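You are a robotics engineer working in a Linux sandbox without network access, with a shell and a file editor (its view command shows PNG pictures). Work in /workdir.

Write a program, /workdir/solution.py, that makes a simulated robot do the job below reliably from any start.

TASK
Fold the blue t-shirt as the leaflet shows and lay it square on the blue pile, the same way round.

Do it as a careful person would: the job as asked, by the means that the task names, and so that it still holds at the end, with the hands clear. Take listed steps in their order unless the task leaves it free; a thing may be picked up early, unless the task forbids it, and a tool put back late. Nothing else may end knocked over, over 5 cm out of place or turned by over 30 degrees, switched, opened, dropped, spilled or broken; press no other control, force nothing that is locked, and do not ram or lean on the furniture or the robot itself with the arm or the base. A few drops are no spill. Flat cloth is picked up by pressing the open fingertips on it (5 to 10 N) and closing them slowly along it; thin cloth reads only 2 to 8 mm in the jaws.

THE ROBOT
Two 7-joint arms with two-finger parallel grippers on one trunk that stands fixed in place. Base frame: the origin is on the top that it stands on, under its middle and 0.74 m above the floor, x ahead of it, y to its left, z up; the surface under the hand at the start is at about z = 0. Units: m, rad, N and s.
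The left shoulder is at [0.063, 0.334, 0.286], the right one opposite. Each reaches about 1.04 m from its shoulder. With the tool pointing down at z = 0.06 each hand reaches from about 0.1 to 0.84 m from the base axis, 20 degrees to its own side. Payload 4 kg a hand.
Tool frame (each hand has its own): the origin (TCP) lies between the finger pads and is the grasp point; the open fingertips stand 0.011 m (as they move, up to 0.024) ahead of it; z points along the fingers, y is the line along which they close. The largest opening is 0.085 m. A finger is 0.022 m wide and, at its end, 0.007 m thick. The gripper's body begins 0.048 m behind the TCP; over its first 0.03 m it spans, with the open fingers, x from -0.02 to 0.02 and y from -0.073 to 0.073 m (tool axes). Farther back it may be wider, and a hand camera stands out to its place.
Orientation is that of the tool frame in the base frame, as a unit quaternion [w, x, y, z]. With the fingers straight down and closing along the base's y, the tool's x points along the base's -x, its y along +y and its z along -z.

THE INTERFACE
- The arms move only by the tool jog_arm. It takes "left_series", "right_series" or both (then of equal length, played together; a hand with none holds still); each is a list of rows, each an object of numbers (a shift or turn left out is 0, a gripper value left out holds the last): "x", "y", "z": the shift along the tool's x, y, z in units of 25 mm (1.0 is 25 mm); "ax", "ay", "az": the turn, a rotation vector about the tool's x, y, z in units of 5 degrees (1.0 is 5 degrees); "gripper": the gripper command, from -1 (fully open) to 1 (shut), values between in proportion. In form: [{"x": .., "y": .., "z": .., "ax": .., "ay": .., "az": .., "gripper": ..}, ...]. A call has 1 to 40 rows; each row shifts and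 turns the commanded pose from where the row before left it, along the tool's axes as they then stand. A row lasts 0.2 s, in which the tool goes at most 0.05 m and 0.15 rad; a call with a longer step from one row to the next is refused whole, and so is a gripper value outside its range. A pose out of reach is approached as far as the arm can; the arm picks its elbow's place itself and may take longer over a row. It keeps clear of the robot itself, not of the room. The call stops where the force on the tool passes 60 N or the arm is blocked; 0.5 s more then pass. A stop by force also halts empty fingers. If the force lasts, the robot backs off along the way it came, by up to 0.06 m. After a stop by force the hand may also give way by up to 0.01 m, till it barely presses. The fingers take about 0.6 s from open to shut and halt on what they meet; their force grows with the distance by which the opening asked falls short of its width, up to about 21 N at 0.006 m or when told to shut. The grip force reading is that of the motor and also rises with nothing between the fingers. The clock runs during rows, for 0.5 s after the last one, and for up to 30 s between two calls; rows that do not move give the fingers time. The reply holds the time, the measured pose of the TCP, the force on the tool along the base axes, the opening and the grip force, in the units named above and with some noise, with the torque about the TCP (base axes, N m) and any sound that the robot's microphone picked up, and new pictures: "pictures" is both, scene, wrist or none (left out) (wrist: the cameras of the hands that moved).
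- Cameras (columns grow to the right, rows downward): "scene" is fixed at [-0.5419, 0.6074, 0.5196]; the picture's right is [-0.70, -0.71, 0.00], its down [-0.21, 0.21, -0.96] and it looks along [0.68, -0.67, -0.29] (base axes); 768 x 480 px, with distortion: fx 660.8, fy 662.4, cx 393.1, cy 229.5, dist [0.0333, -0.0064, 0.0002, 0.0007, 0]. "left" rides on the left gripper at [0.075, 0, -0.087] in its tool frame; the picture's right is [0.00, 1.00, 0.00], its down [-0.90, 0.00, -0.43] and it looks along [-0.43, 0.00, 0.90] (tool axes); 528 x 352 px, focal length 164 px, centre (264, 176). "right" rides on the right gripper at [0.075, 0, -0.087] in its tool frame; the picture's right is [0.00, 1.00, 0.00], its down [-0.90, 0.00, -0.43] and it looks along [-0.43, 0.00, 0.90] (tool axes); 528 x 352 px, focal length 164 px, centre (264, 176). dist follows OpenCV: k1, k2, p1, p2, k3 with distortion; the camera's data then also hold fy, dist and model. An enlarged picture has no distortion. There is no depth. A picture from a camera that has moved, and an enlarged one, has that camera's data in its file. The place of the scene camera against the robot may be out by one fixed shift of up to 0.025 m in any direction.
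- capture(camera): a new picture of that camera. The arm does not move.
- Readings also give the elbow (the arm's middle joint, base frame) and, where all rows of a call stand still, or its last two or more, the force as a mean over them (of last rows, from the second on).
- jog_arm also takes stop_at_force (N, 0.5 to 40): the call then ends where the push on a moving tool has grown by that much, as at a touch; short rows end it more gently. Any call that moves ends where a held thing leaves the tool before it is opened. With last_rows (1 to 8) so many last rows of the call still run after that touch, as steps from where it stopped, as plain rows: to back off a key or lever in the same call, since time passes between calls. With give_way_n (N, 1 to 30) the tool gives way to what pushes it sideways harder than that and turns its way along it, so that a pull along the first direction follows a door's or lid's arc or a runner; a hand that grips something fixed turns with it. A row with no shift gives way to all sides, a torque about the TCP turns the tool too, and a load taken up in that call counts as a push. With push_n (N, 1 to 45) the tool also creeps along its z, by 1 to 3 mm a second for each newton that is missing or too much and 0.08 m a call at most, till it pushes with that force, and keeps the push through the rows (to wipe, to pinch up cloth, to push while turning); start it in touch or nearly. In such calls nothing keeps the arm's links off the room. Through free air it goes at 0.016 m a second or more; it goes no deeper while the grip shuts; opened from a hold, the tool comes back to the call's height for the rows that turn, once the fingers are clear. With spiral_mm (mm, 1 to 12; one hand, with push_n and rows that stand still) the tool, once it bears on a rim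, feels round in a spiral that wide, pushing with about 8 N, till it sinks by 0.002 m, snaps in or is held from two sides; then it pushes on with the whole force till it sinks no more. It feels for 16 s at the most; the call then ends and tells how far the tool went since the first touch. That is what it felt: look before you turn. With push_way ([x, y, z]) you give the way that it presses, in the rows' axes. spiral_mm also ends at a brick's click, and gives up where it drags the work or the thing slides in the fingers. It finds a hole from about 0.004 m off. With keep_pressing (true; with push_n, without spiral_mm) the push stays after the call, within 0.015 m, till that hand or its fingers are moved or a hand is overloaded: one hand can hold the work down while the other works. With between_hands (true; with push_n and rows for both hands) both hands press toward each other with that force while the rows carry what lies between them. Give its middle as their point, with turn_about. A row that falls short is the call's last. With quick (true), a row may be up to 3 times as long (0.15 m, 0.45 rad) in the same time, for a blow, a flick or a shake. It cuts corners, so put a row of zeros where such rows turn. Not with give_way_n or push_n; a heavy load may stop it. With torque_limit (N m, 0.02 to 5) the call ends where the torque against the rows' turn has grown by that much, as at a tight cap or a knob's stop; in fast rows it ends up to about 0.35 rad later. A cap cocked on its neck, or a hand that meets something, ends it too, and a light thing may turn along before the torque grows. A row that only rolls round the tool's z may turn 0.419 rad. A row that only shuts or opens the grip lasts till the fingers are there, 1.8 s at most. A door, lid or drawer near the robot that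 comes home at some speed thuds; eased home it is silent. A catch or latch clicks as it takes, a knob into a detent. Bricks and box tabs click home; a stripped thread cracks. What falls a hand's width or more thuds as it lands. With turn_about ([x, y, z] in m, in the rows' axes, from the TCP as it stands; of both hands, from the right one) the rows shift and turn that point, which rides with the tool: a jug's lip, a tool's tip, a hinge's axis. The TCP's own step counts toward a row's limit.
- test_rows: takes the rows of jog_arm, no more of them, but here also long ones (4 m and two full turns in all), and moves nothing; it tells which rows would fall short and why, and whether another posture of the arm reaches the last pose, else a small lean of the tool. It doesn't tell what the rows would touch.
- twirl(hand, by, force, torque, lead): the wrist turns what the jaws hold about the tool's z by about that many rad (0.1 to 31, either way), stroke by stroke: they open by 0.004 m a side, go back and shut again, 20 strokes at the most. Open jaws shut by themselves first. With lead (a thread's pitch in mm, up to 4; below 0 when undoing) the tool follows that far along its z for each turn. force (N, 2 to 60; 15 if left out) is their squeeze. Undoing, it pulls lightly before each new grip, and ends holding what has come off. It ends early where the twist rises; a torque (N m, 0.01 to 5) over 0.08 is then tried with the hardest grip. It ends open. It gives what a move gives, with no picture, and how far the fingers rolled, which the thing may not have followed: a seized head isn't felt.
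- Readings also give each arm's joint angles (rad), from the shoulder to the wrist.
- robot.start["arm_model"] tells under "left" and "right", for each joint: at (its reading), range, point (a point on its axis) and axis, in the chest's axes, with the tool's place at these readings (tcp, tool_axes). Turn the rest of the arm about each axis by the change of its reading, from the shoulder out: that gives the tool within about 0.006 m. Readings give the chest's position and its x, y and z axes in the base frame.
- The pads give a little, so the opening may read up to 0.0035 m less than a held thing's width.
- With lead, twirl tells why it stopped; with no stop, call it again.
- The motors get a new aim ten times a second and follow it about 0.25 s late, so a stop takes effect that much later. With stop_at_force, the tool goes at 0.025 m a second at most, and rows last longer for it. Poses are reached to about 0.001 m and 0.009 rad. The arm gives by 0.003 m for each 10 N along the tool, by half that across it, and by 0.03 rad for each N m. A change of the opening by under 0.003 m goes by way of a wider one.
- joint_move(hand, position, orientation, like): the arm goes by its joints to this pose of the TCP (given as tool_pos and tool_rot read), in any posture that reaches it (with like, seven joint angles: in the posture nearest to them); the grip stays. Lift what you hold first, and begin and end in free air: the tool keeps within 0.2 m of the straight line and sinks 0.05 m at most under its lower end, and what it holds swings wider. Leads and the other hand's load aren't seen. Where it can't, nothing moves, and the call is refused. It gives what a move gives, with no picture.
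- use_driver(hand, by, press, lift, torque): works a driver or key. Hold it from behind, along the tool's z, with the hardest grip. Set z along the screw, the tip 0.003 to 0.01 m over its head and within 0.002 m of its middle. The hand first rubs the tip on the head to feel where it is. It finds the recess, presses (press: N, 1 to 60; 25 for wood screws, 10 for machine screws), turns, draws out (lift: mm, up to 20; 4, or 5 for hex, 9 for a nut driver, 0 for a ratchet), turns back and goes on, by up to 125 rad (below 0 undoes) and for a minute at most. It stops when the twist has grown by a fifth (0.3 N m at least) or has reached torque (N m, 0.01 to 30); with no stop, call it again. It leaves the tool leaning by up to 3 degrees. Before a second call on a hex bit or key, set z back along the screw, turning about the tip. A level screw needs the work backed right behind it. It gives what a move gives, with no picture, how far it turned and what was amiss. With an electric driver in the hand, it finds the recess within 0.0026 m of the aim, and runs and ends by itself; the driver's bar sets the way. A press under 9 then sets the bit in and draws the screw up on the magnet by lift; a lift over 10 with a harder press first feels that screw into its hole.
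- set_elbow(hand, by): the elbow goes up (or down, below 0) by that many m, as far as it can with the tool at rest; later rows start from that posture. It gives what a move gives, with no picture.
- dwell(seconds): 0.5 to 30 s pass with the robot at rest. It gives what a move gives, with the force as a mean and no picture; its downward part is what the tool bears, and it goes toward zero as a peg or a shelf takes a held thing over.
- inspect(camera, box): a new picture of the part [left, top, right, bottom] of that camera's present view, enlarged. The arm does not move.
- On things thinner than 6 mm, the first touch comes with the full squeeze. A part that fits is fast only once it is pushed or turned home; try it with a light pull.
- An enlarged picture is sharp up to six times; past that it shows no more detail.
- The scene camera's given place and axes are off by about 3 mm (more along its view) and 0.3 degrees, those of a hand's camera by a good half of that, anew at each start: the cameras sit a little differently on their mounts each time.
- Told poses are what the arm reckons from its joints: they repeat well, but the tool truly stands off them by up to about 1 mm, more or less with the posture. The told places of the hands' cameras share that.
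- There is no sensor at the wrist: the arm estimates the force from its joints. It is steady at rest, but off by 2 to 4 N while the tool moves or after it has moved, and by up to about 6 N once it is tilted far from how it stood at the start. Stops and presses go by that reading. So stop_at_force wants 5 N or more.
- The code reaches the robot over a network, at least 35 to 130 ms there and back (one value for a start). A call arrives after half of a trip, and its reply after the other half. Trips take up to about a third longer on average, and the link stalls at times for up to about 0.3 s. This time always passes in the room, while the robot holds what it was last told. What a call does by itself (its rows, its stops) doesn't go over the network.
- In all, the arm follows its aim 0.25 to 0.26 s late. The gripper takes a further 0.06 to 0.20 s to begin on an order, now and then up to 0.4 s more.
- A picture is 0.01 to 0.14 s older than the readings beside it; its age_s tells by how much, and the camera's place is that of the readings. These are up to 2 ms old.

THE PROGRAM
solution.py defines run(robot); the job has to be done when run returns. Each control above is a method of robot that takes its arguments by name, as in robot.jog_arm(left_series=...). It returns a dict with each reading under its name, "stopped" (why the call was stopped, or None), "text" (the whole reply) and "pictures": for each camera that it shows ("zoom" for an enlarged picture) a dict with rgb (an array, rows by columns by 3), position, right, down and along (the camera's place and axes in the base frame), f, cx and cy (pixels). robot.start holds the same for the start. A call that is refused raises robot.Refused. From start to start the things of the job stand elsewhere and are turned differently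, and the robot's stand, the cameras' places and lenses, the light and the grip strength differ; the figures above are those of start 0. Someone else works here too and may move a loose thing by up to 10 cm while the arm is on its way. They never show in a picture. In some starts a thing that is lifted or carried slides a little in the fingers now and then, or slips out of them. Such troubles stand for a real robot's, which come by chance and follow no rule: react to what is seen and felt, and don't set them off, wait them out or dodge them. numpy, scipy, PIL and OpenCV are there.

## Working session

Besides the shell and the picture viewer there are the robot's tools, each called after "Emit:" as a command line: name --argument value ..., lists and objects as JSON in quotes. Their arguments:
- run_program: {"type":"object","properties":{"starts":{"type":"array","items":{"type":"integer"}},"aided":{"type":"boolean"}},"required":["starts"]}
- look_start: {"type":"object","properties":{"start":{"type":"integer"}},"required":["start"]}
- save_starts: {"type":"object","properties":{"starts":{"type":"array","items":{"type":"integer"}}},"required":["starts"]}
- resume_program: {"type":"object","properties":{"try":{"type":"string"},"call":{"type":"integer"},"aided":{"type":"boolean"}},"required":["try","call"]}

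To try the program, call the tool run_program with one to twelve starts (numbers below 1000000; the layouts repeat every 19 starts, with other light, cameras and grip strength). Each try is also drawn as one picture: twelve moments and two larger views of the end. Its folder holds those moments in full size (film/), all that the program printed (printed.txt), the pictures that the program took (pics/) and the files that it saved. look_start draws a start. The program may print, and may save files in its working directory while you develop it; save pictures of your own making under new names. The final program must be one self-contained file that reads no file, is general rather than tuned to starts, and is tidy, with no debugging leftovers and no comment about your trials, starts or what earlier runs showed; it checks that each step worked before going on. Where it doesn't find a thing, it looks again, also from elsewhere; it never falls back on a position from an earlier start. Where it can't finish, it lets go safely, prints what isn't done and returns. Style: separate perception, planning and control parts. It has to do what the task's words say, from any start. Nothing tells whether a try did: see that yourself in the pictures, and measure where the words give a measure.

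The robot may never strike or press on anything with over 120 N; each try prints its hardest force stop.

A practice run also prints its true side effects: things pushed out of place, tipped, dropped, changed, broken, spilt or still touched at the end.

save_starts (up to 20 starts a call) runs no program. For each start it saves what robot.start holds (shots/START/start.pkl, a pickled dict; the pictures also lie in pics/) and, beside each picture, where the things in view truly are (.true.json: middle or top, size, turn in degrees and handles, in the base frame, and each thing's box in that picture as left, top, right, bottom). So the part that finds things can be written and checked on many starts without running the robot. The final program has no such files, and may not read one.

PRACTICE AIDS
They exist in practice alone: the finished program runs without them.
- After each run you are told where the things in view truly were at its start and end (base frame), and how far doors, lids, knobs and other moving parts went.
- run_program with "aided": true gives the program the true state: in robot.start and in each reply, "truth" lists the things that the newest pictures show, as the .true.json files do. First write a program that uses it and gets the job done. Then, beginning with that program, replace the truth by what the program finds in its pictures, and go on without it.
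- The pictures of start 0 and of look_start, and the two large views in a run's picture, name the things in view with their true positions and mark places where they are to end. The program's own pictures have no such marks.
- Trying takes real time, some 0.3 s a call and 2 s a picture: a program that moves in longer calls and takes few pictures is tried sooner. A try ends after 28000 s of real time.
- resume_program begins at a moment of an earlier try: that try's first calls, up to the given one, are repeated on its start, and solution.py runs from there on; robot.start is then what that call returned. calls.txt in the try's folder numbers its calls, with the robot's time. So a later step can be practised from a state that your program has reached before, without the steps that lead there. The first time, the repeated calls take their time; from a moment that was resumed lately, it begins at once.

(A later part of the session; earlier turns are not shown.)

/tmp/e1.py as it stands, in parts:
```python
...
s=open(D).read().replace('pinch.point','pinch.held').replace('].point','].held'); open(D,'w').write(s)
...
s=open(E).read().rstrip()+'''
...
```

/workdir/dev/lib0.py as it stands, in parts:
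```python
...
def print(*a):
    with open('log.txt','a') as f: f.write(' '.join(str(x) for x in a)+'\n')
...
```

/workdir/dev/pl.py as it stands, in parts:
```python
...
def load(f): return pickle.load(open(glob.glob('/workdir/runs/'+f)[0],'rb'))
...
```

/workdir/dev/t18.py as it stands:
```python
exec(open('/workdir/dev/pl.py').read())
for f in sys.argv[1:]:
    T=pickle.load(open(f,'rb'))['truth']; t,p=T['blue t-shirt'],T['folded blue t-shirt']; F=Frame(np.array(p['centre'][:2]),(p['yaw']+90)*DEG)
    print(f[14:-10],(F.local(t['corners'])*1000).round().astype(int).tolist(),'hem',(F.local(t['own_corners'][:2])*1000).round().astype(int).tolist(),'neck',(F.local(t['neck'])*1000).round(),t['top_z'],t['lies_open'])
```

```bash
cd /workdir && ls runs/037_start128/ runs/037_start128/film | head -70; python - <<'E'
import pickle,glob,cv2,numpy as np
for f in sorted(glob.glob('runs/037_start128/0*.pkl'))[24:33]:
    d=pickle.load(open(f,'rb')); p=d['truth']['folded blue t-shirt']; print(f,p['centre'],p['yaw'])
for f in sorted(glob.glob('runs/037_start116/0*.pkl')):
    d=pickle.load(open(f,'rb')); p=d['truth']['folded blue t-shirt']; print(f[-14:],p['centre'],p['yaw'],end=' | ')
a=pickle.load(open('runs/037_start128/029_held.pkl','rb'))['pics']; b=pickle.load(open('runs/037_start128/030_final.pkl','rb'))['pics']
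ims=[cv2.resize(p['rgb'],(768,500)) for p in a+b]
cv2.imwrite('pics/m.png',np.vstack([np.hstack(ims[:2]),np.hstack(ims[2:])])[...,::-1])
E
```

```text
runs/037_start128/:
001_room.pkl
002_look.pkl
003_hover.pkl
004_hover.pkl
005_held.pkl
006_look.pkl
007_hover.pkl
008_hover.pkl
009_held.pkl
010_look.pkl
011_hover.pkl
012_hover.pkl
013_held.pkl
014_look.pkl
015_hover.pkl
016_hover.pkl
017_held.pkl
018_look.pkl
019_hover.pkl
020_hover.pkl
021_held.pkl
022_look.pkl
023_hover.pkl
024_hover.pkl
025_held.pkl
026_look.pkl
027_hover.pkl
028_hover.pkl
029_held.pkl
030_final.pkl
031_look.pkl
032_final.pkl
033_hover.pkl
034_hover.pkl
035_final.pkl
036_hover.pkl
037_hover.pkl
038_final.pkl
039_hover.pkl
040_hover.pkl
041_final.pkl
042_hover.pkl
043_hover.pkl
calls.txt
film
film.png
log.txt
pics
printed.txt
q.txt
solution.py

runs/037_start128/film:
00_0s.png
01_53s.png
02_112s.png
03_152s.png
04_181s.png
05_238s.png
06_280s.png
07_358s.png
08_422s.png
09_464s.png
10_525s.png
11_577s.png
runs/037_start128/025_held.pkl [0.439, -0.519, 0.052] -30.0
runs/037_start128/026_look.pkl [0.439, -0.519, 0.052] -30.0
runs/037_start128/027_hover.pkl [0.439, -0.519, 0.052] -30.0
runs/037_start128/028_hover.pkl [0.439, -0.519, 0.052] -30.0
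runs/037_start128/029_held.pkl [0.35, -0.445, 0.052] -93.0
runs/037_start128/030_final.pkl [0.35, -0.445, 0.052] -93.0
runs/037_start128/031_look.pkl [0.35, -0.445, 0.052] -93.0
runs/037_start128/032_final.pkl [0.35, -0.445, 0.052] -93.0
runs/037_start128/033_hover.pkl [0.35, -0.445, 0.052] -93.0
6/001_room.pkl [0.424, -0.446, 0.052] -66.0 | 6/002_look.pkl [0.424, -0.446, 0.052] -66.0 | /003_hover.pkl [0.424, -0.446, 0.052] -66.0 | /004_hover.pkl [0.424, -0.446, 0.052] -66.0 | 6/005_held.pkl [0.424, -0.446, 0.052] -66.0 | 6/006_look.pkl [0.424, -0.446, 0.052] -66.0 | /007_hover.pkl [0.424, -0.446, 0.052] -66.0 | /008_hover.pkl [0.424, -0.446, 0.052] -66.0 | 6/009_held.pkl [0.424, -0.446, 0.052] -66.0 | 6/010_look.pkl [0.424, -0.446, 0.052] -66.0 | /011_hover.pkl [0.424, -0.446, 0.052] -66.0 | /012_hover.pkl [0.424, -0.446, 0.052] -66.0 | 6/013_held.pkl [0.424, -0.446, 0.052] -66.0 | 6/014_look.pkl [0.424, -0.446, 0.052] -66.0 | /015_hover.pkl [0.424, -0.446, 0.052] -66.0 | /016_hover.pkl [0.424, -0.446, 0.052] -66.0 | 6/017_held.pkl [0.424, -0.446, 0.052] -66.0 | 6/018_look.pkl [0.424, -0.446, 0.052] -66.0 | 6/019_look.pkl [0.424, -0.446, 0.052] -66.0 | /020_hover.pkl [0.424, -0.446, 0.052] -66.0 | /021_hover.pkl [0.424, -0.446, 0.052] -66.0 | 6/022_held.pkl [0.425, -0.447, 0.052] -66.0 | 6/023_look.pkl [0.43, -0.464, 0.052] -61.0 | /024_hover.pkl [0.43, -0.464, 0.052] -61.0 | /025_hover.pkl [0.43, -0.464, 0.052] -61.0 | 6/026_held.pkl [0.43, -0.464, 0.052] -61.0 | 6/027_look.pkl [0.43, -0.464, 0.052] -61.0 | /028_hover.pkl [0.43, -0.464, 0.052] -61.0 | /029_hover.pkl [0.43, -0.464, 0.052] -61.0 | 6/030_held.pkl [0.43, -0.464, 0.052] -61.0 | 6/031_look.pkl [0.43, -0.464, 0.052] -61.0 | /032_hover.pkl [0.43, -0.464, 0.052] -61.0 | /033_hover.pkl [0.43, -0.464, 0.052] -61.0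 | 6/034_held.pkl [0.43, -0.464, 0.052] -61.0 | 6/035_look.pkl [0.43, -0.464, 0.052] -61.0 | /036_hover.pkl [0.43, -0.464, 0.052] -61.0 | /037_hover.pkl [0.43, -0.464, 0.052] -61.0 | 6/038_held.pkl [0.43, -0.464, 0.052] -61.0 | 6/039_look.pkl [0.43, -0.464, 0.052] -61.0 | /040_hover.pkl [0.43, -0.464, 0.052] -61.0 | /041_hover.pkl [0.43, -0.464, 0.052] -61.0 | 6/042_held.pkl [0.43, -0.464, 0.052] -61.0 | 6/043_look.pkl [0.43, -0.464, 0.052] -61.0 | /044_hover.pkl [0.43, -0.464, 0.052] -61.0 | /045_hover.pkl [0.43, -0.464, 0.052] -61.0 | 6/046_held.pkl [0.429, -0.465, 0.052] -61.0 | /047_final.pkl [0.429, -0.465, 0.052] -61.0 | 
```

View /workdir/pics/m.png

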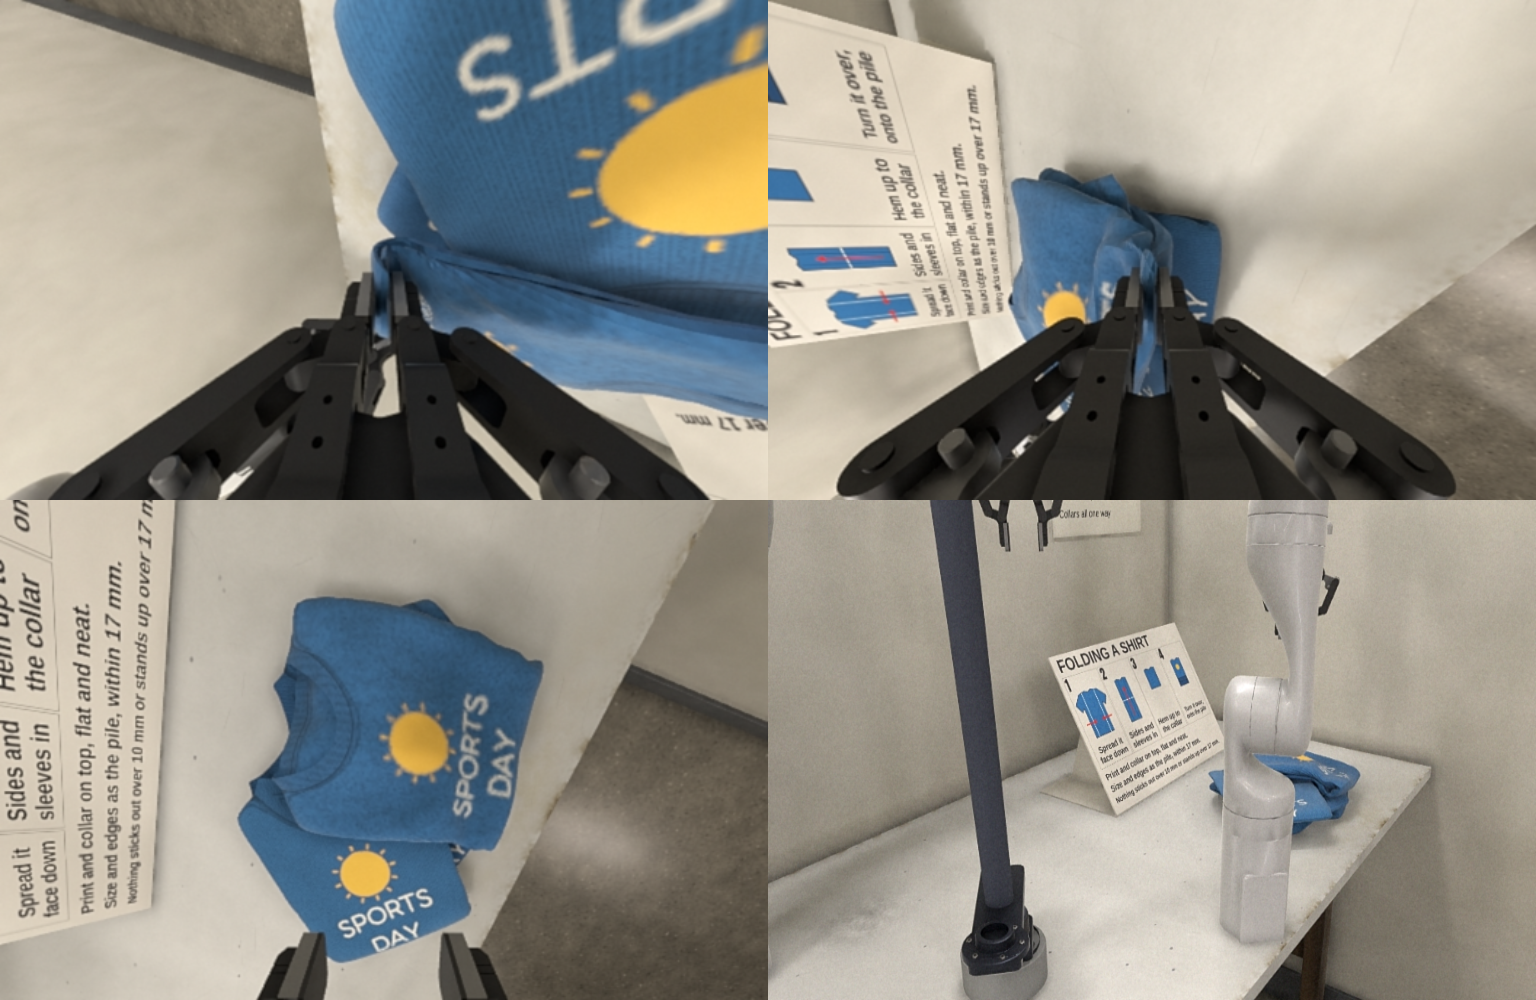

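```bash
cd /workdir && python - <<'E'
import pickle,glob,cv2,numpy as np
fs=['runs/037_start128/film/%s.png'%n for n in ('08_422s','09_464s','10_525s','11_577s')]
ims=[cv2.imread(f) for f in fs]; print(ims[0].shape)
ims=[cv2.resize(i,(800,int(800*i.shape[0]/i.shape[1]))) for i in ims]
cv2.imwrite('pics/m.png',np.vstack([np.hstack(ims[:2]),np.hstack(ims[2:])]))
d=pickle.load(open('runs/037_start128/030_final.pkl','rb'))
print(d['truth']['folded blue t-shirt'])
E
ls runs/037_start128/pics | tail -42 | head -20; sed -n 160,176p runs/037_start128/calls.txt | cut -c1-200
```

```text
(400, 640, 3)
{'name': 'folded blue t-shirt', 'centre': [0.35, -0.445, 0.052], 'size': [0.189, 0.229, 0.021], 'yaw': -93.0, 'tilt': 0, 'foot_top_z': [0.041, 0.062]}
196_right.json
196_right.png
202_zoom.json
202_zoom.png
203_scene.json
203_scene.png
207_left.json
207_left.png
208_zoom.json
208_zoom.png
210_zoom.json
210_zoom.png
211_scene.json
211_scene.png
215_right.json
215_right.png
216_left.json
216_left.png
227_zoom.json
227_zoom.png
160 418.1 s capture
161 418.1 s capture
162 419.6 s jog_arm
163 422.0 s jog_arm
164 428.3 s jog_arm
165 432.1 s jog_arm
166 435.4 s jog_arm
167 437.0 s jog_arm
168 437.1 s capture
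169 437.2 s capture
170 438.4 s jog_arm
171 440.5 s jog_arm
172 451.4 s joint_move
173 454.7 s joint_move
174 454.7 s inspect
175 454.8 s capture
176 456.4 s jog_arm
```

View /workdir/pics/m.png

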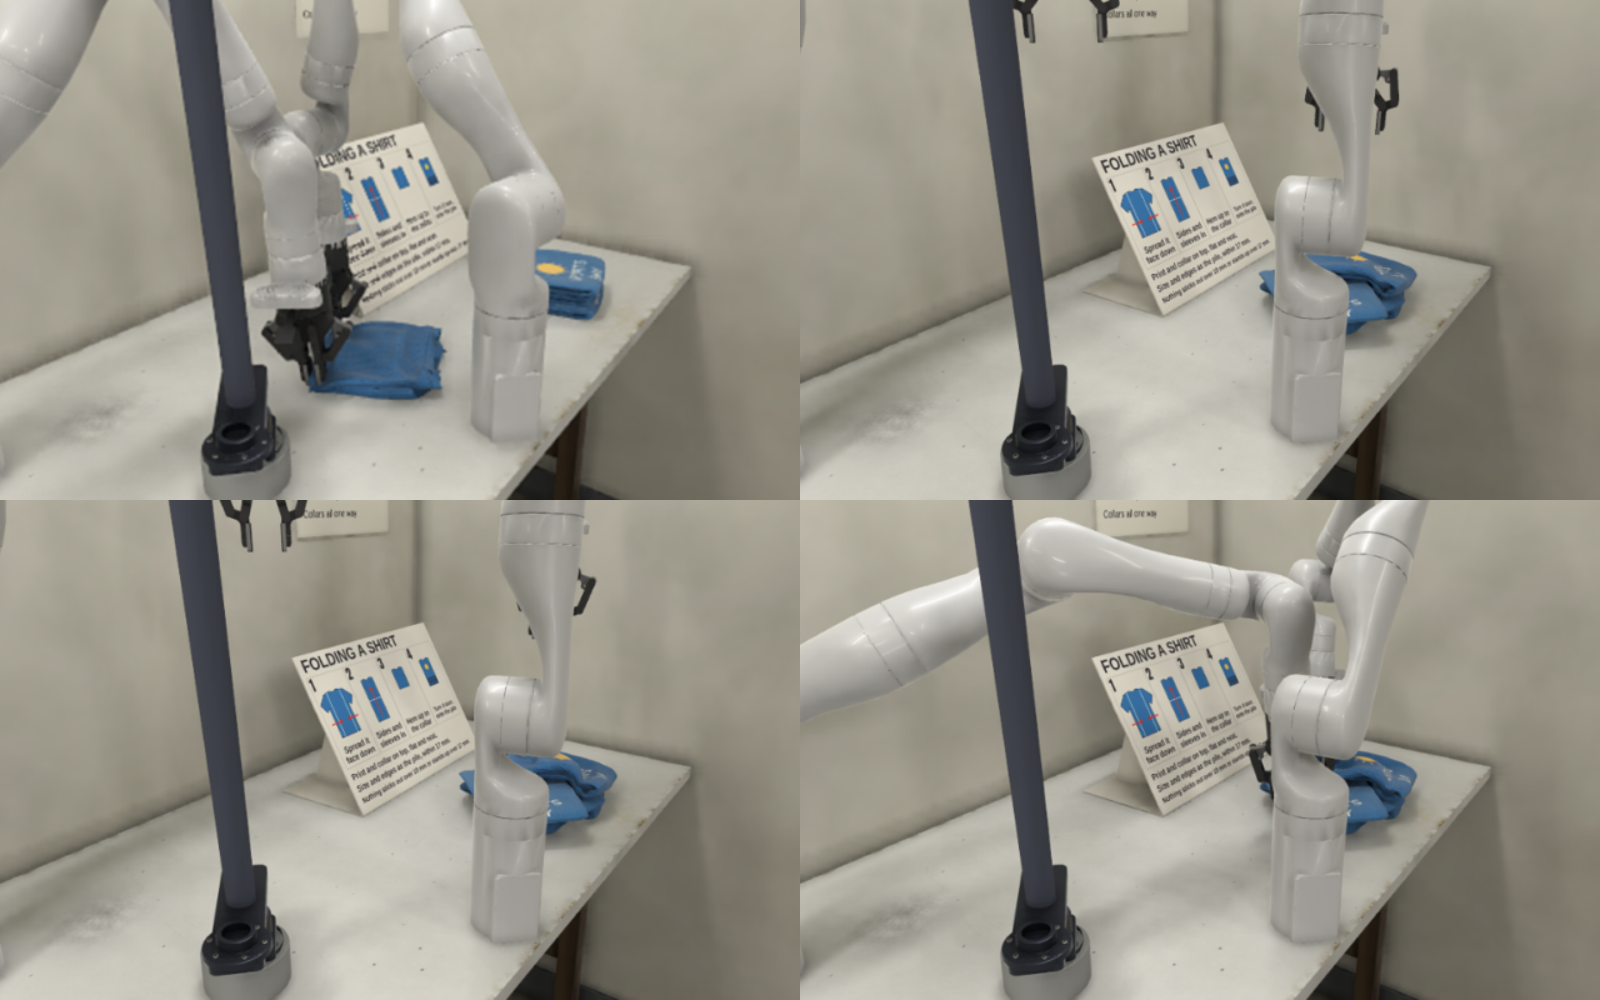

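```bash
cd /workdir && python - <<'E'
import pickle,glob,cv2,numpy as np
a=cv2.imread('runs/037_start128/film/08_422s.png')[150:300,330:560]
b=pickle.load(open('runs/037_start128/030_final.pkl','rb'))['pics'][1]['rgb'][180:360,396:672,::-1]
c=pickle.load(open('runs/037_start128/029_held.pkl','rb'))['pics'][1]['rgb'][100:260,140:385,::-1]
d=pickle.load(open('runs/037_start128/031_look.pkl','rb'))['pic']['rgb'][...,::-1]
ims=[cv2.resize(i,(766,500),interpolation=cv2.INTER_CUBIC) for i in (a,b,c,d)]
cv2.imwrite('pics/m.png',np.vstack([np.hstack(ims[:2]),np.hstack(ims[2:])]))
import math
for r in sorted(glob.glob('runs/03[0-7]_*')):
    fs=sorted(glob.glob(r+'/0*.pkl'))
    if not any('final' in f for f in fs): continue
    k=[i for i,f in enumerate(fs) if 'final' in f][0]
    try:
        p=[pickle.load(open(fs[i],'rb'))['truth']['folded blue t-shirt'] for i in (0,max(k-2,0),k)]
    except Exception as e: continue
    a=math.radians(p[0]['yaw']+90); R=np.array([[math.cos(a),math.sin(a)],[-math.sin(a),math.cos(a)]])
    print(r[5:],[((R@(np.subtract(q['centre'],p[i]['centre'])[:2])*1000).round().astype(int).tolist(),q['yaw']-p[i]['yaw']) for i,q in enumerate(p[1:])])
E
```

```text
030_start57 [([0, 0], 0.0), ([0, -1], 0.0)]
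030_start59 [([0, 0], 0.0), ([0, -1], 0.0)]
030_start64 [([0, 0], 0.0), ([0, 0], 0.0)]
030_start67 [([0, 0], 0.0), ([-10, -4], -3.0)]
030_start68 [([0, 0], 0.0), ([-2, -1], -1.0)]
030_start69 [([0, 0], 0.0), ([0, 0], 0.0)]
031_start53 [([0, 0], 0.0), ([0, 0], 0.0)]
032_start72 [([0, 0], 0.0), ([0, 0], 0.0)]
032_start73 [([0, 0], 0.0), ([0, 0], 0.0)]
032_start76 [([0, 0], 0.0), ([-6, -1], -1.0)]
032_start89 [([0, 0], 0.0), ([-2, -1], -1.0)]
032_start90 [([0, 0], 0.0), ([-1, -1], 0.0)]
033_start53 [([0, 0], 0.0), ([9, 0], 0.0)]
034_start53 [([-1, 0], 0.0), ([-1, -3], -2.0)]
035_start53 [([0, 0], 0.0), ([0, 0], 0.0)]
036_start113 [([0, 0], 0.0), ([-4, -1], 0.0)]
036_start239 [([0, 0], 0.0), ([-1, 0], 0.0)]
036_start95 [([0, 0], 0.0), ([-1, 0], 0.0)]
036_start98 [([0, 0], 0.0), ([-9, -1], -3.0)]
036_start99 [([0, 0], 0.0), ([-1, 0], 0.0)]
037_start115 [([0, 0], 0.0), ([-1, 1], 0.0)]
037_start116 [([-2, -19], 5.0), ([-1, -1], 0.0)]
037_start117 [([0, 0], 0.0), ([-1, 0], 0.0)]
037_start119 [([0, 0], 0.0), ([0, 0], 0.0)]
037_start120 [([0, 0], 0.0), ([-1, 0], 0.0)]
037_start121 [([0, 0], 0.0), ([0, 0], 0.0)]
037_start123 [([0, 0], 0.0), ([0, 0], 0.0)]
037_start124 [([0, 0], 0.0), ([0, 0], 0.0)]
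037_start128 [([0, 0], 0.0), ([20, 114], -63.0)]
037_start129 [([0, 0], 0.0), ([1, -4], -2.0)]
037_start131 [([0, 0], 0.0), ([-1, -1], 0.0)]
```

View /workdir/pics/m.png

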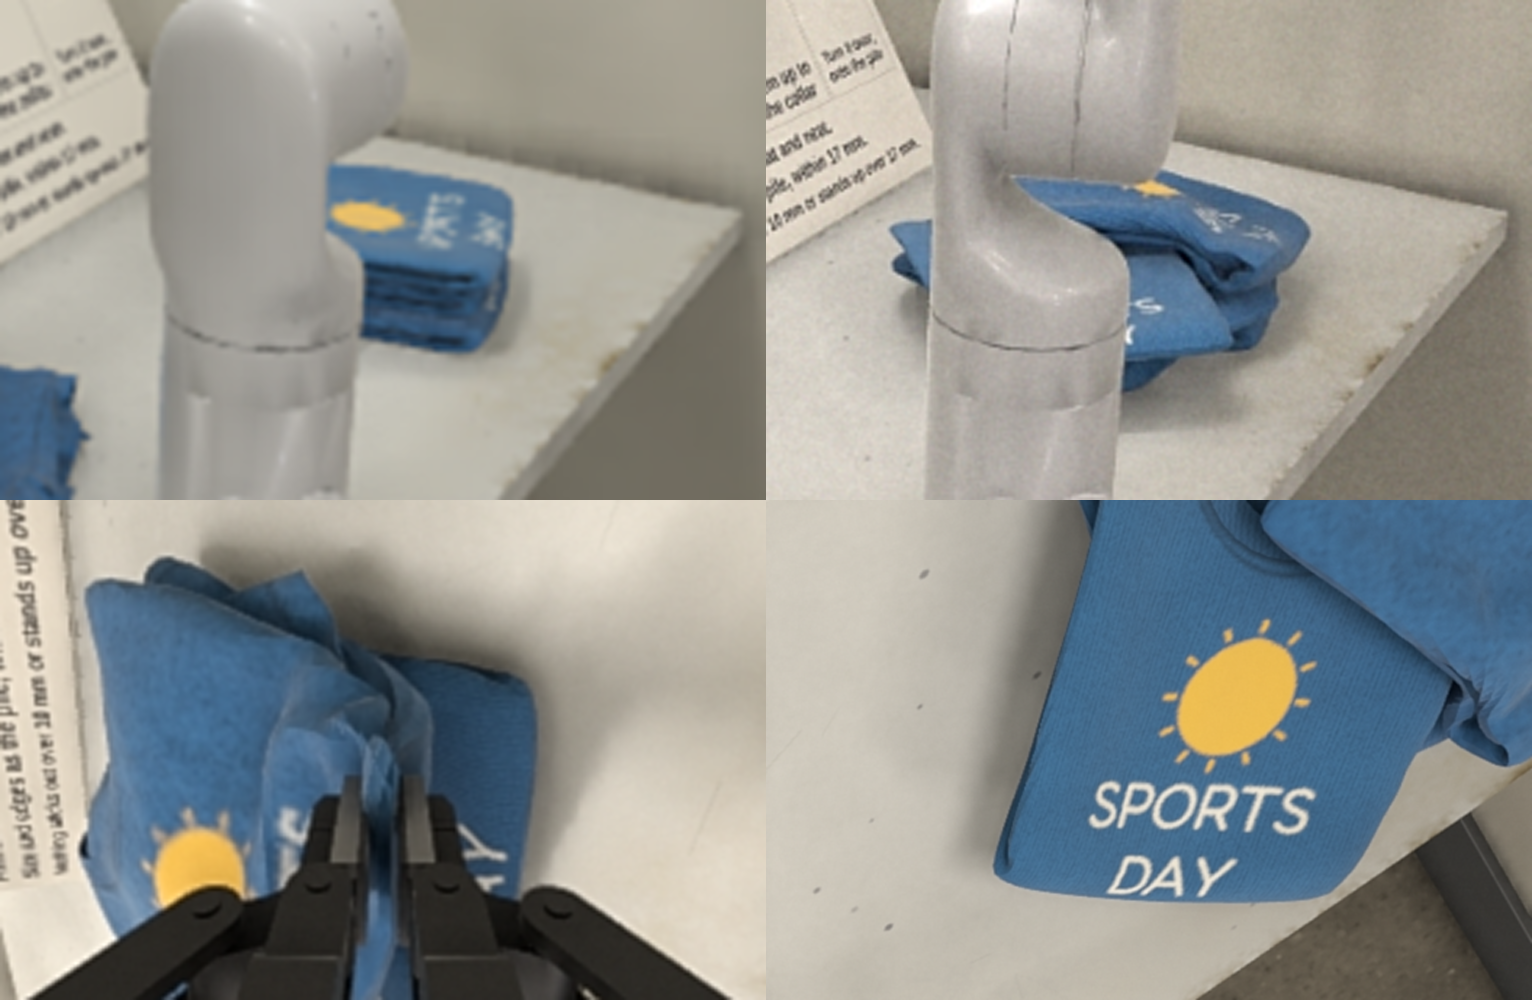

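```bash
cd /workdir; F=$(for s in 028_start53 029_start53 030_start57 030_start59 030_start64 030_start67 030_start68 030_start69 031_start53; do ls runs/$s/*final.pkl 2>/dev/null| head -1; done); python dev/t18.py $F; for s in 028_start53 029_start53 030_start57 030_start59 030_start64 030_start67 030_start68 030_start69 031_start53; do echo $s $(grep GRIP runs/$s/log.txt | tail -2 | cut -d']' -f2); done; python dev/v.py -c pile -z .075 -r .17 -n 4 -p 380 $F; grep -n -A22 "^class TurnOver" runs/030_start59/solution.py; sed -n 306,326p src/d_strokes.py
```

```text
53/007 [[-82, -86], [119, -82], [94, 93], [-97, 82]] hem [[96, 66], [99, -54]] neck [116.   8.] 0.099 0.28
53/007 [[-63, -77], [137, -77], [100, 115], [-82, 82]] hem [[99, 93], [122, -61]] neck [122.  24.] 0.106 0.28
57/034 [[-117, -80], [102, -91], [96, 72], [-112, 78]] hem [[8, 102], [32, -58]] neck [116. -15.] 0.107 0.3
59/030 [[104, -92], [94, 91], [-101, 82], [-97, -89]] hem [[73, 89], [77, -74]] neck [104.  10.] 0.103 0.28
64/034 [[-104, -83], [114, -92], [105, 119], [-91, 79]] hem [[94, 93], [51, -69]] neck [127. -29.] 0.106 0.32
67/037 [[114, -92], [102, 97], [-94, 86], [-88, -94]] hem [[81, 104], [85, -96]] neck [118.   7.] 0.105 0.31
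68/033 [[163, -93], [136, 91], [-19, 86], [-24, -92]] hem [[120, 59], [140, -60]] neck [157. -10.] 0.108 0.25
69/030 [[-106, -91], [107, -72], [88, 98], [-102, 87]] hem [[84, 79], [87, -70]] neck [104.   3.] 0.097 0.29
53/006 [[-95, -87], [105, -84], [70, 113], [-109, 81]] hem [[83, 77], [90, -60]] neck [108.   9.] 0.097 0.29
028_start53
029_start53
030_start57
030_start59
030_start64
030_start67
030_start68
030_start69
031_start53
1050:class TurnOver(Lay):
1051-    """Lays the folded shirt on the pile by its crease. A wrist that cannot get ahead of its fingers there trails behind."""
1052-    BITE, SPAN = .025, .12
1053-    slide, lean, opening = .03, 35 * DEG, .04
1054-
1055-    def __init__(self, packet, pile, edge=None):
1056-        frame, half = packet.frame, packet.size[0] / 2
1057-        pinches = [Pinch(edge(spot, -frame.along) if edge else spot, frame.along, self.BITE, .008, .003)
1058-                   for spot in frame.world([(-half, -self.SPAN / 2), (-half, self.SPAN / 2)])]
1059-        self.drop, self.floor = 2 * half - self.BITE + .005, pile.top
1060-        end = Frame(pile.frame.world((self.BITE - half - .008, 0)), pile.frame.angle + math.pi)
1061-        super().__init__(pinches, 1.03 * self.SPAN, end, (-1,), (.02, .003, .015))
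1062-        ways = [(0, 1, 1)] + [(short, *leans) for short in (0, -.04) for leans in ((-1.2, 1), (1, -1.2))]
1063-        self.starts = np.array([(short, *start[1:7], *self.lean * np.array(leans)) for start in self.starts for short, *leans in ways])
1064-
1065-    def faults(self, settings, tracks, room):
1066-        return np.hstack([super().faults(settings, tracks, room), 5 * np.tanh(settings[:, :1] / .015), 4 * np.minimum(settings[:, 7:], 0)])
1067-
1068-
1069-def roomiest_place(room, angle):
1070-    """The frame, turned by `angle`, in which the spread shirt and the hands that fold it have the most room."""
1071-    x, y = np.meshgrid(np.arange(.1, .45, .01), np.arange(-.25, .25, .01))
1072-    frames = Frame(np.stack([x.ravel(), y.ravel()], -1)[:, None] - SHIRT_LENGTH / 2 * heading(angle), angle)
    the left of the line from the first pinch to the second, -1 to its right), the detour that they make in carrying, how far
    the cloth slides once it has touched down, and how far each wrist leans ahead at the end.
    """
    RISE, CARRY, SINK = 4, 8, 7
    play = ((10, 10, 2), (20, 25, 30), (12, 18, 2))
    speed, parting, rough = .25, .02, True
    drop, floor, slide, lean, landing = SHIRT_LENGTH, 0., .08, 25 * DEG, .012
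    footprint = None

    def __init__(self, pinches, span, end, ways, scales):
        self.pinches, self.span = pinches, span
        self.goal = end
        self.line = bearing(pinches[1].held - pinches[0].held)
        starts = [[0, 0, wrap(end.angle - way * math.pi / 2 - self.line) + round_trip, way, 0, 0, self.slide, self.lean, self.lean]
                  for way in ways for round_trip in (0, -2 * math.pi, 2 * math.pi)]
        self.starts = np.array([start for start in starts if abs(start[2]) < 240 * DEG])
        self.scales = np.r_[scales, 0, .12, .12, .025, .3, .3]
        self.phases = np.r_[np.linspace(0, 1, self.RISE + 1), np.ones(self.CARRY), np.linspace(1, 2, self.SINK + 1)[1:]]

    def end(self, settings):
        return Frame(self.goal.world(settings[..., None, :2]), (self.line + settings[..., 2] + settings[..., 3] * math.pi / 2)[..., None])
```

View /workdir/pics/m.png

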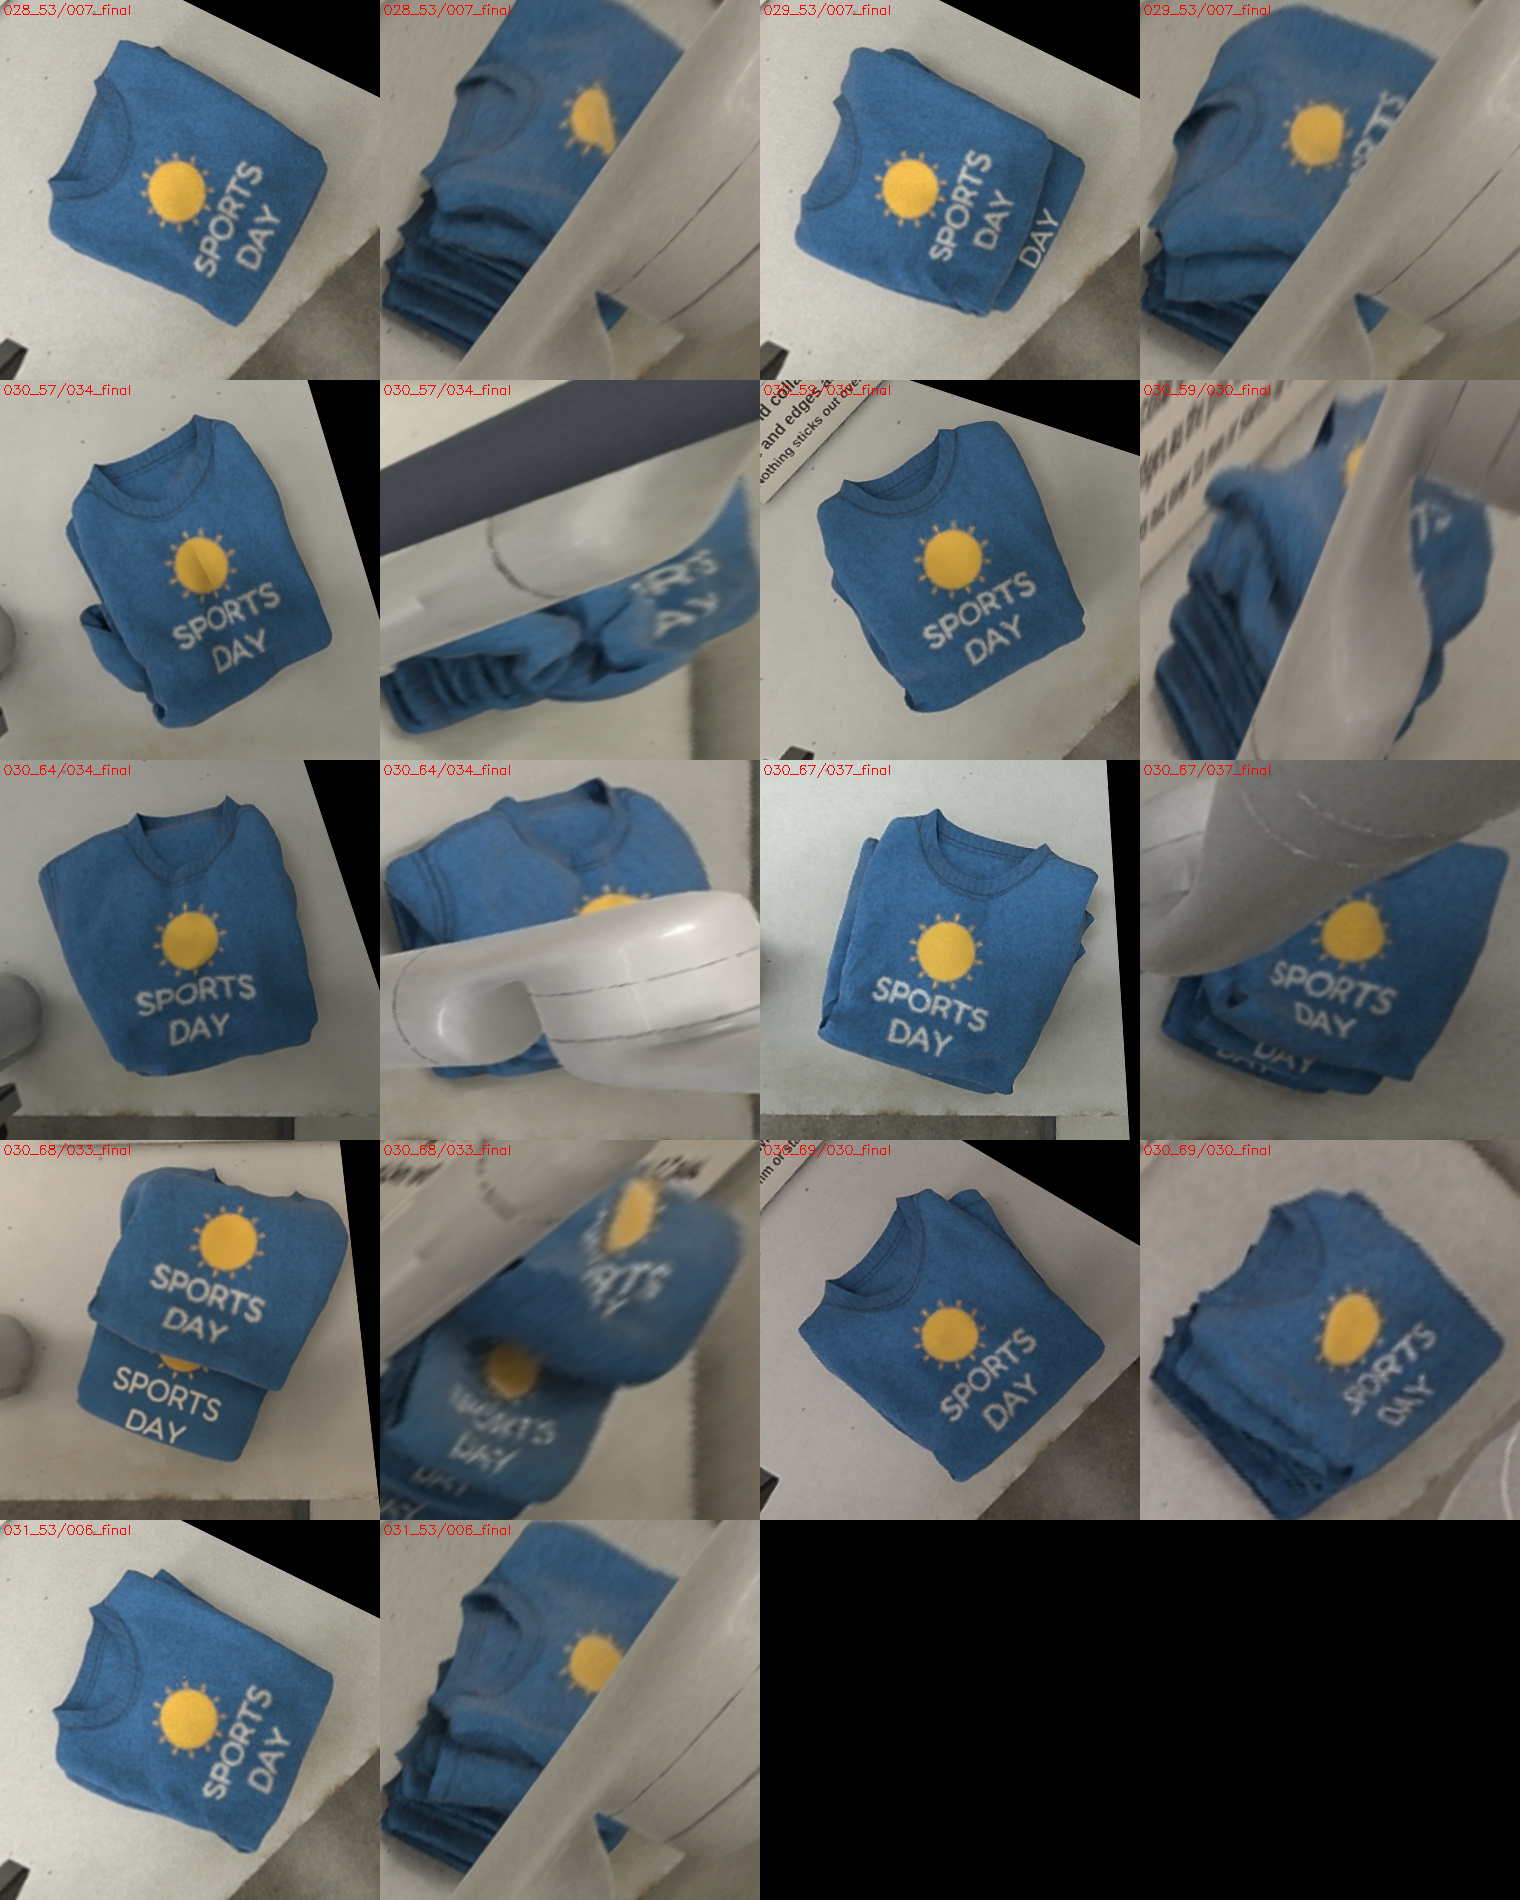

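```bash
cd /workdir && R=runs/037_start127; S=runs/037_start116; python dev/v.py -c shirt -r .33 -n 5 -p 380 $R/021_look.pkl $R/025_look.pkl $R/028_look.pkl $R/032_look.pkl $R/036_look.pkl $S/010_look.pkl $S/014_look.pkl $S/018_look.pkl $S/023_look.pkl $R/045_look.pkl; grep -B6 -A8 "KEEP 22 held" $S/log.txt | grep -v " dev " | cut -c1-200; grep "PLAN Shake\|PLAN HemLay" $S/log.txt | cut -c1-220;  grep -h "SHIRT" $R/log.txt $S/log.txt
```

```text
[125 t337 r2588] pull 0.402 2.481
[126 t338 r2603]   . jog l [0.232, 0.266, 0.485] F[-4, -4, 1] g3.2 r [-0.01, -0.07, 0.484] F[2, 4, 0] g2.8
[126 t338 r2603] pull 0.42 4.947
[126 t338 r2604] plan Shake 68.9 0.51
[127 t343 r2735]   . jog l [0.611, -0.04, 0.048] F[-2, -1, -1] g3.2 r [0.373, -0.348, 0.058] F[1, 4, 1] g2.8
[129 t343 r2742] KEEP 22 held open 0.68 top 0.055
[130 t345 r2777]   . jog l [0.612, -0.039, 0.049] F[-1, 1, 0] g49.9 r [0.372, -0.35, 0.058] F[0, 2, 1] g49.9
[131 t346 r2785]   . jog l [0.544, -0.064, 0.117] F[0, 1, 0] g49.9 r [0.376, -0.339, 0.165] F[-1, 0, -1] g50.4
[131 t346 r2785] travel ['r', 'l']
[132 t352 r2793]   . joi l [0.545, -0.064, 0.116] F[-2, 0, 0] g49.9 r [0.34, -0.52, 0.451] F[0, 0, 0] g50.4
[133 t357 r2802]   . joi l [0.32, -0.045, 0.48] F[0, 0, -1] g49.9 r [0.34, -0.52, 0.45] F[0, 0, 0] g50.4
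[134 t358 r2805]   . jog l [0.32, -0.045, 0.48] F[1, -2, -1] g85.1 r [0.34, -0.52, 0.45] F[0, 1, 0] g85.1
[136 t358 r2808] KEEP 23 look open 0.69 top 0.048
[13 t60 r354] PLAN Shake cost 13.2 strain 0.04 [1.0, 0.0, 0.0] [0.034, 0.007, -2.104, -1.0, 0.042, -0.012, 0.047, 0.258, 0.172] [[4, 5, 26], [4, 5, 11]]
[40 t139 r1028] PLAN HemLay cost 4.5 strain 0.02 [1.0, 0.0, 1.0] [-0.001, 0.001, -1.059, 1.0, -0.001, -0.005, 0.07, 0.265, 0.063] [[4, 36, 16], [7, 15, 18]]
[112 t284 r2213] PLAN Shake cost 69.1 strain 0.65 [1.0, 0.0, 0.0] [0.041, -0.028, -0.961, -1.0, 0.008, 0.016, 0.035, -0.278, -0.169] [[8, 17, 56], [4, 8, 14]]
[136 t358 r2818] PLAN Shake cost 58.9 strain 0.52 [1.0, 0.0, 0.0] [0.056, -0.012, -2.736, -1.0, -0.042, -0.007, 0.04, -0.202, 0.155] [[9, 4, 34], [12, 7, 19]]
[163 t421 r3402] PLAN HemLay cost 33.7 strain 0.35 [1.0, 0.0, 1.0] [0.006, -0.002, -2.357, 1.0, 0.008, 0.043, 0.058, 0.485, 0.0] [[19, 46, 19], [17, 33, 42]]
[10 t55 r344] SHIRT   area 0.034 0.194 28 [19.8, 0.9, 3.7, 2.9, -16.1, 20.4]
[39 t135 r1062] SHIRT hem  area 0.111 0.306 74 [1.6, 1.3, 1.7, 1.3, 4.0, 7.6]
[82 t228 r2061] SHIRT hem  area 0.125 0.013 0 [-0.3, 0.5, 1.3, 0.5, 0.2, 10.8]
[107 t277 r2743] SHIRT hem  area 0.127 0.153 21 [2.5, 5.5, 0.1, 0.2, -1.3, 1.5]
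[132 t346 r3379] SHIRT hem  area 0.138 0.007 3 [0.0, 0.9, -0.1, 0.2, -0.1, 1.0]
[218 t519 r4439] SHIRT   area 0.041 0.29 -93 [18.8, 2.8, 0.7, 0.2, -15.2, 2.3]
[262 t602 r5181] SHIRT  up area 0.076 0.453 -82 [3.4, 2.7, 3.8, 0.9, -1.2, 6.4]
[13 t60 r344] SHIRT   area 0.034 0.242 3 [19.7, 0.7, 3.7, 2.7, -16.0, 20.7]
[40 t139 r1024] SHIRT hem  area 0.122 0.19 66 [1.5, 0.4, 0.9, 0.8, 0.9, 5.3]
[66 t198 r1512] SHIRT hem  area 0.138 0.005 1 [0.1, 0.0, -0.2, 0.1, 0.7, 0.3]
[112 t284 r2166] SHIRT   area 0.066 0.176 -88 [23.1, 13.9, 0.0, 0.0, -19.0, 11.3]
[136 t358 r2808] SHIRT hem  area 0.100 0.393 -56 [0.3, 0.1, 3.3, 0.2, 4.5, 4.6]
[163 t421 r3394] SHIRT hem  area 0.131 0.437 136 [4.6, 7.8, 0.2, 0.3, -1.4, 3.5]
[192 t487 r3918] SHIRT hem  area 0.137 0.016 3 [0.0, 0.4, -0.2, 0.4, 0.2, 0.0]
```

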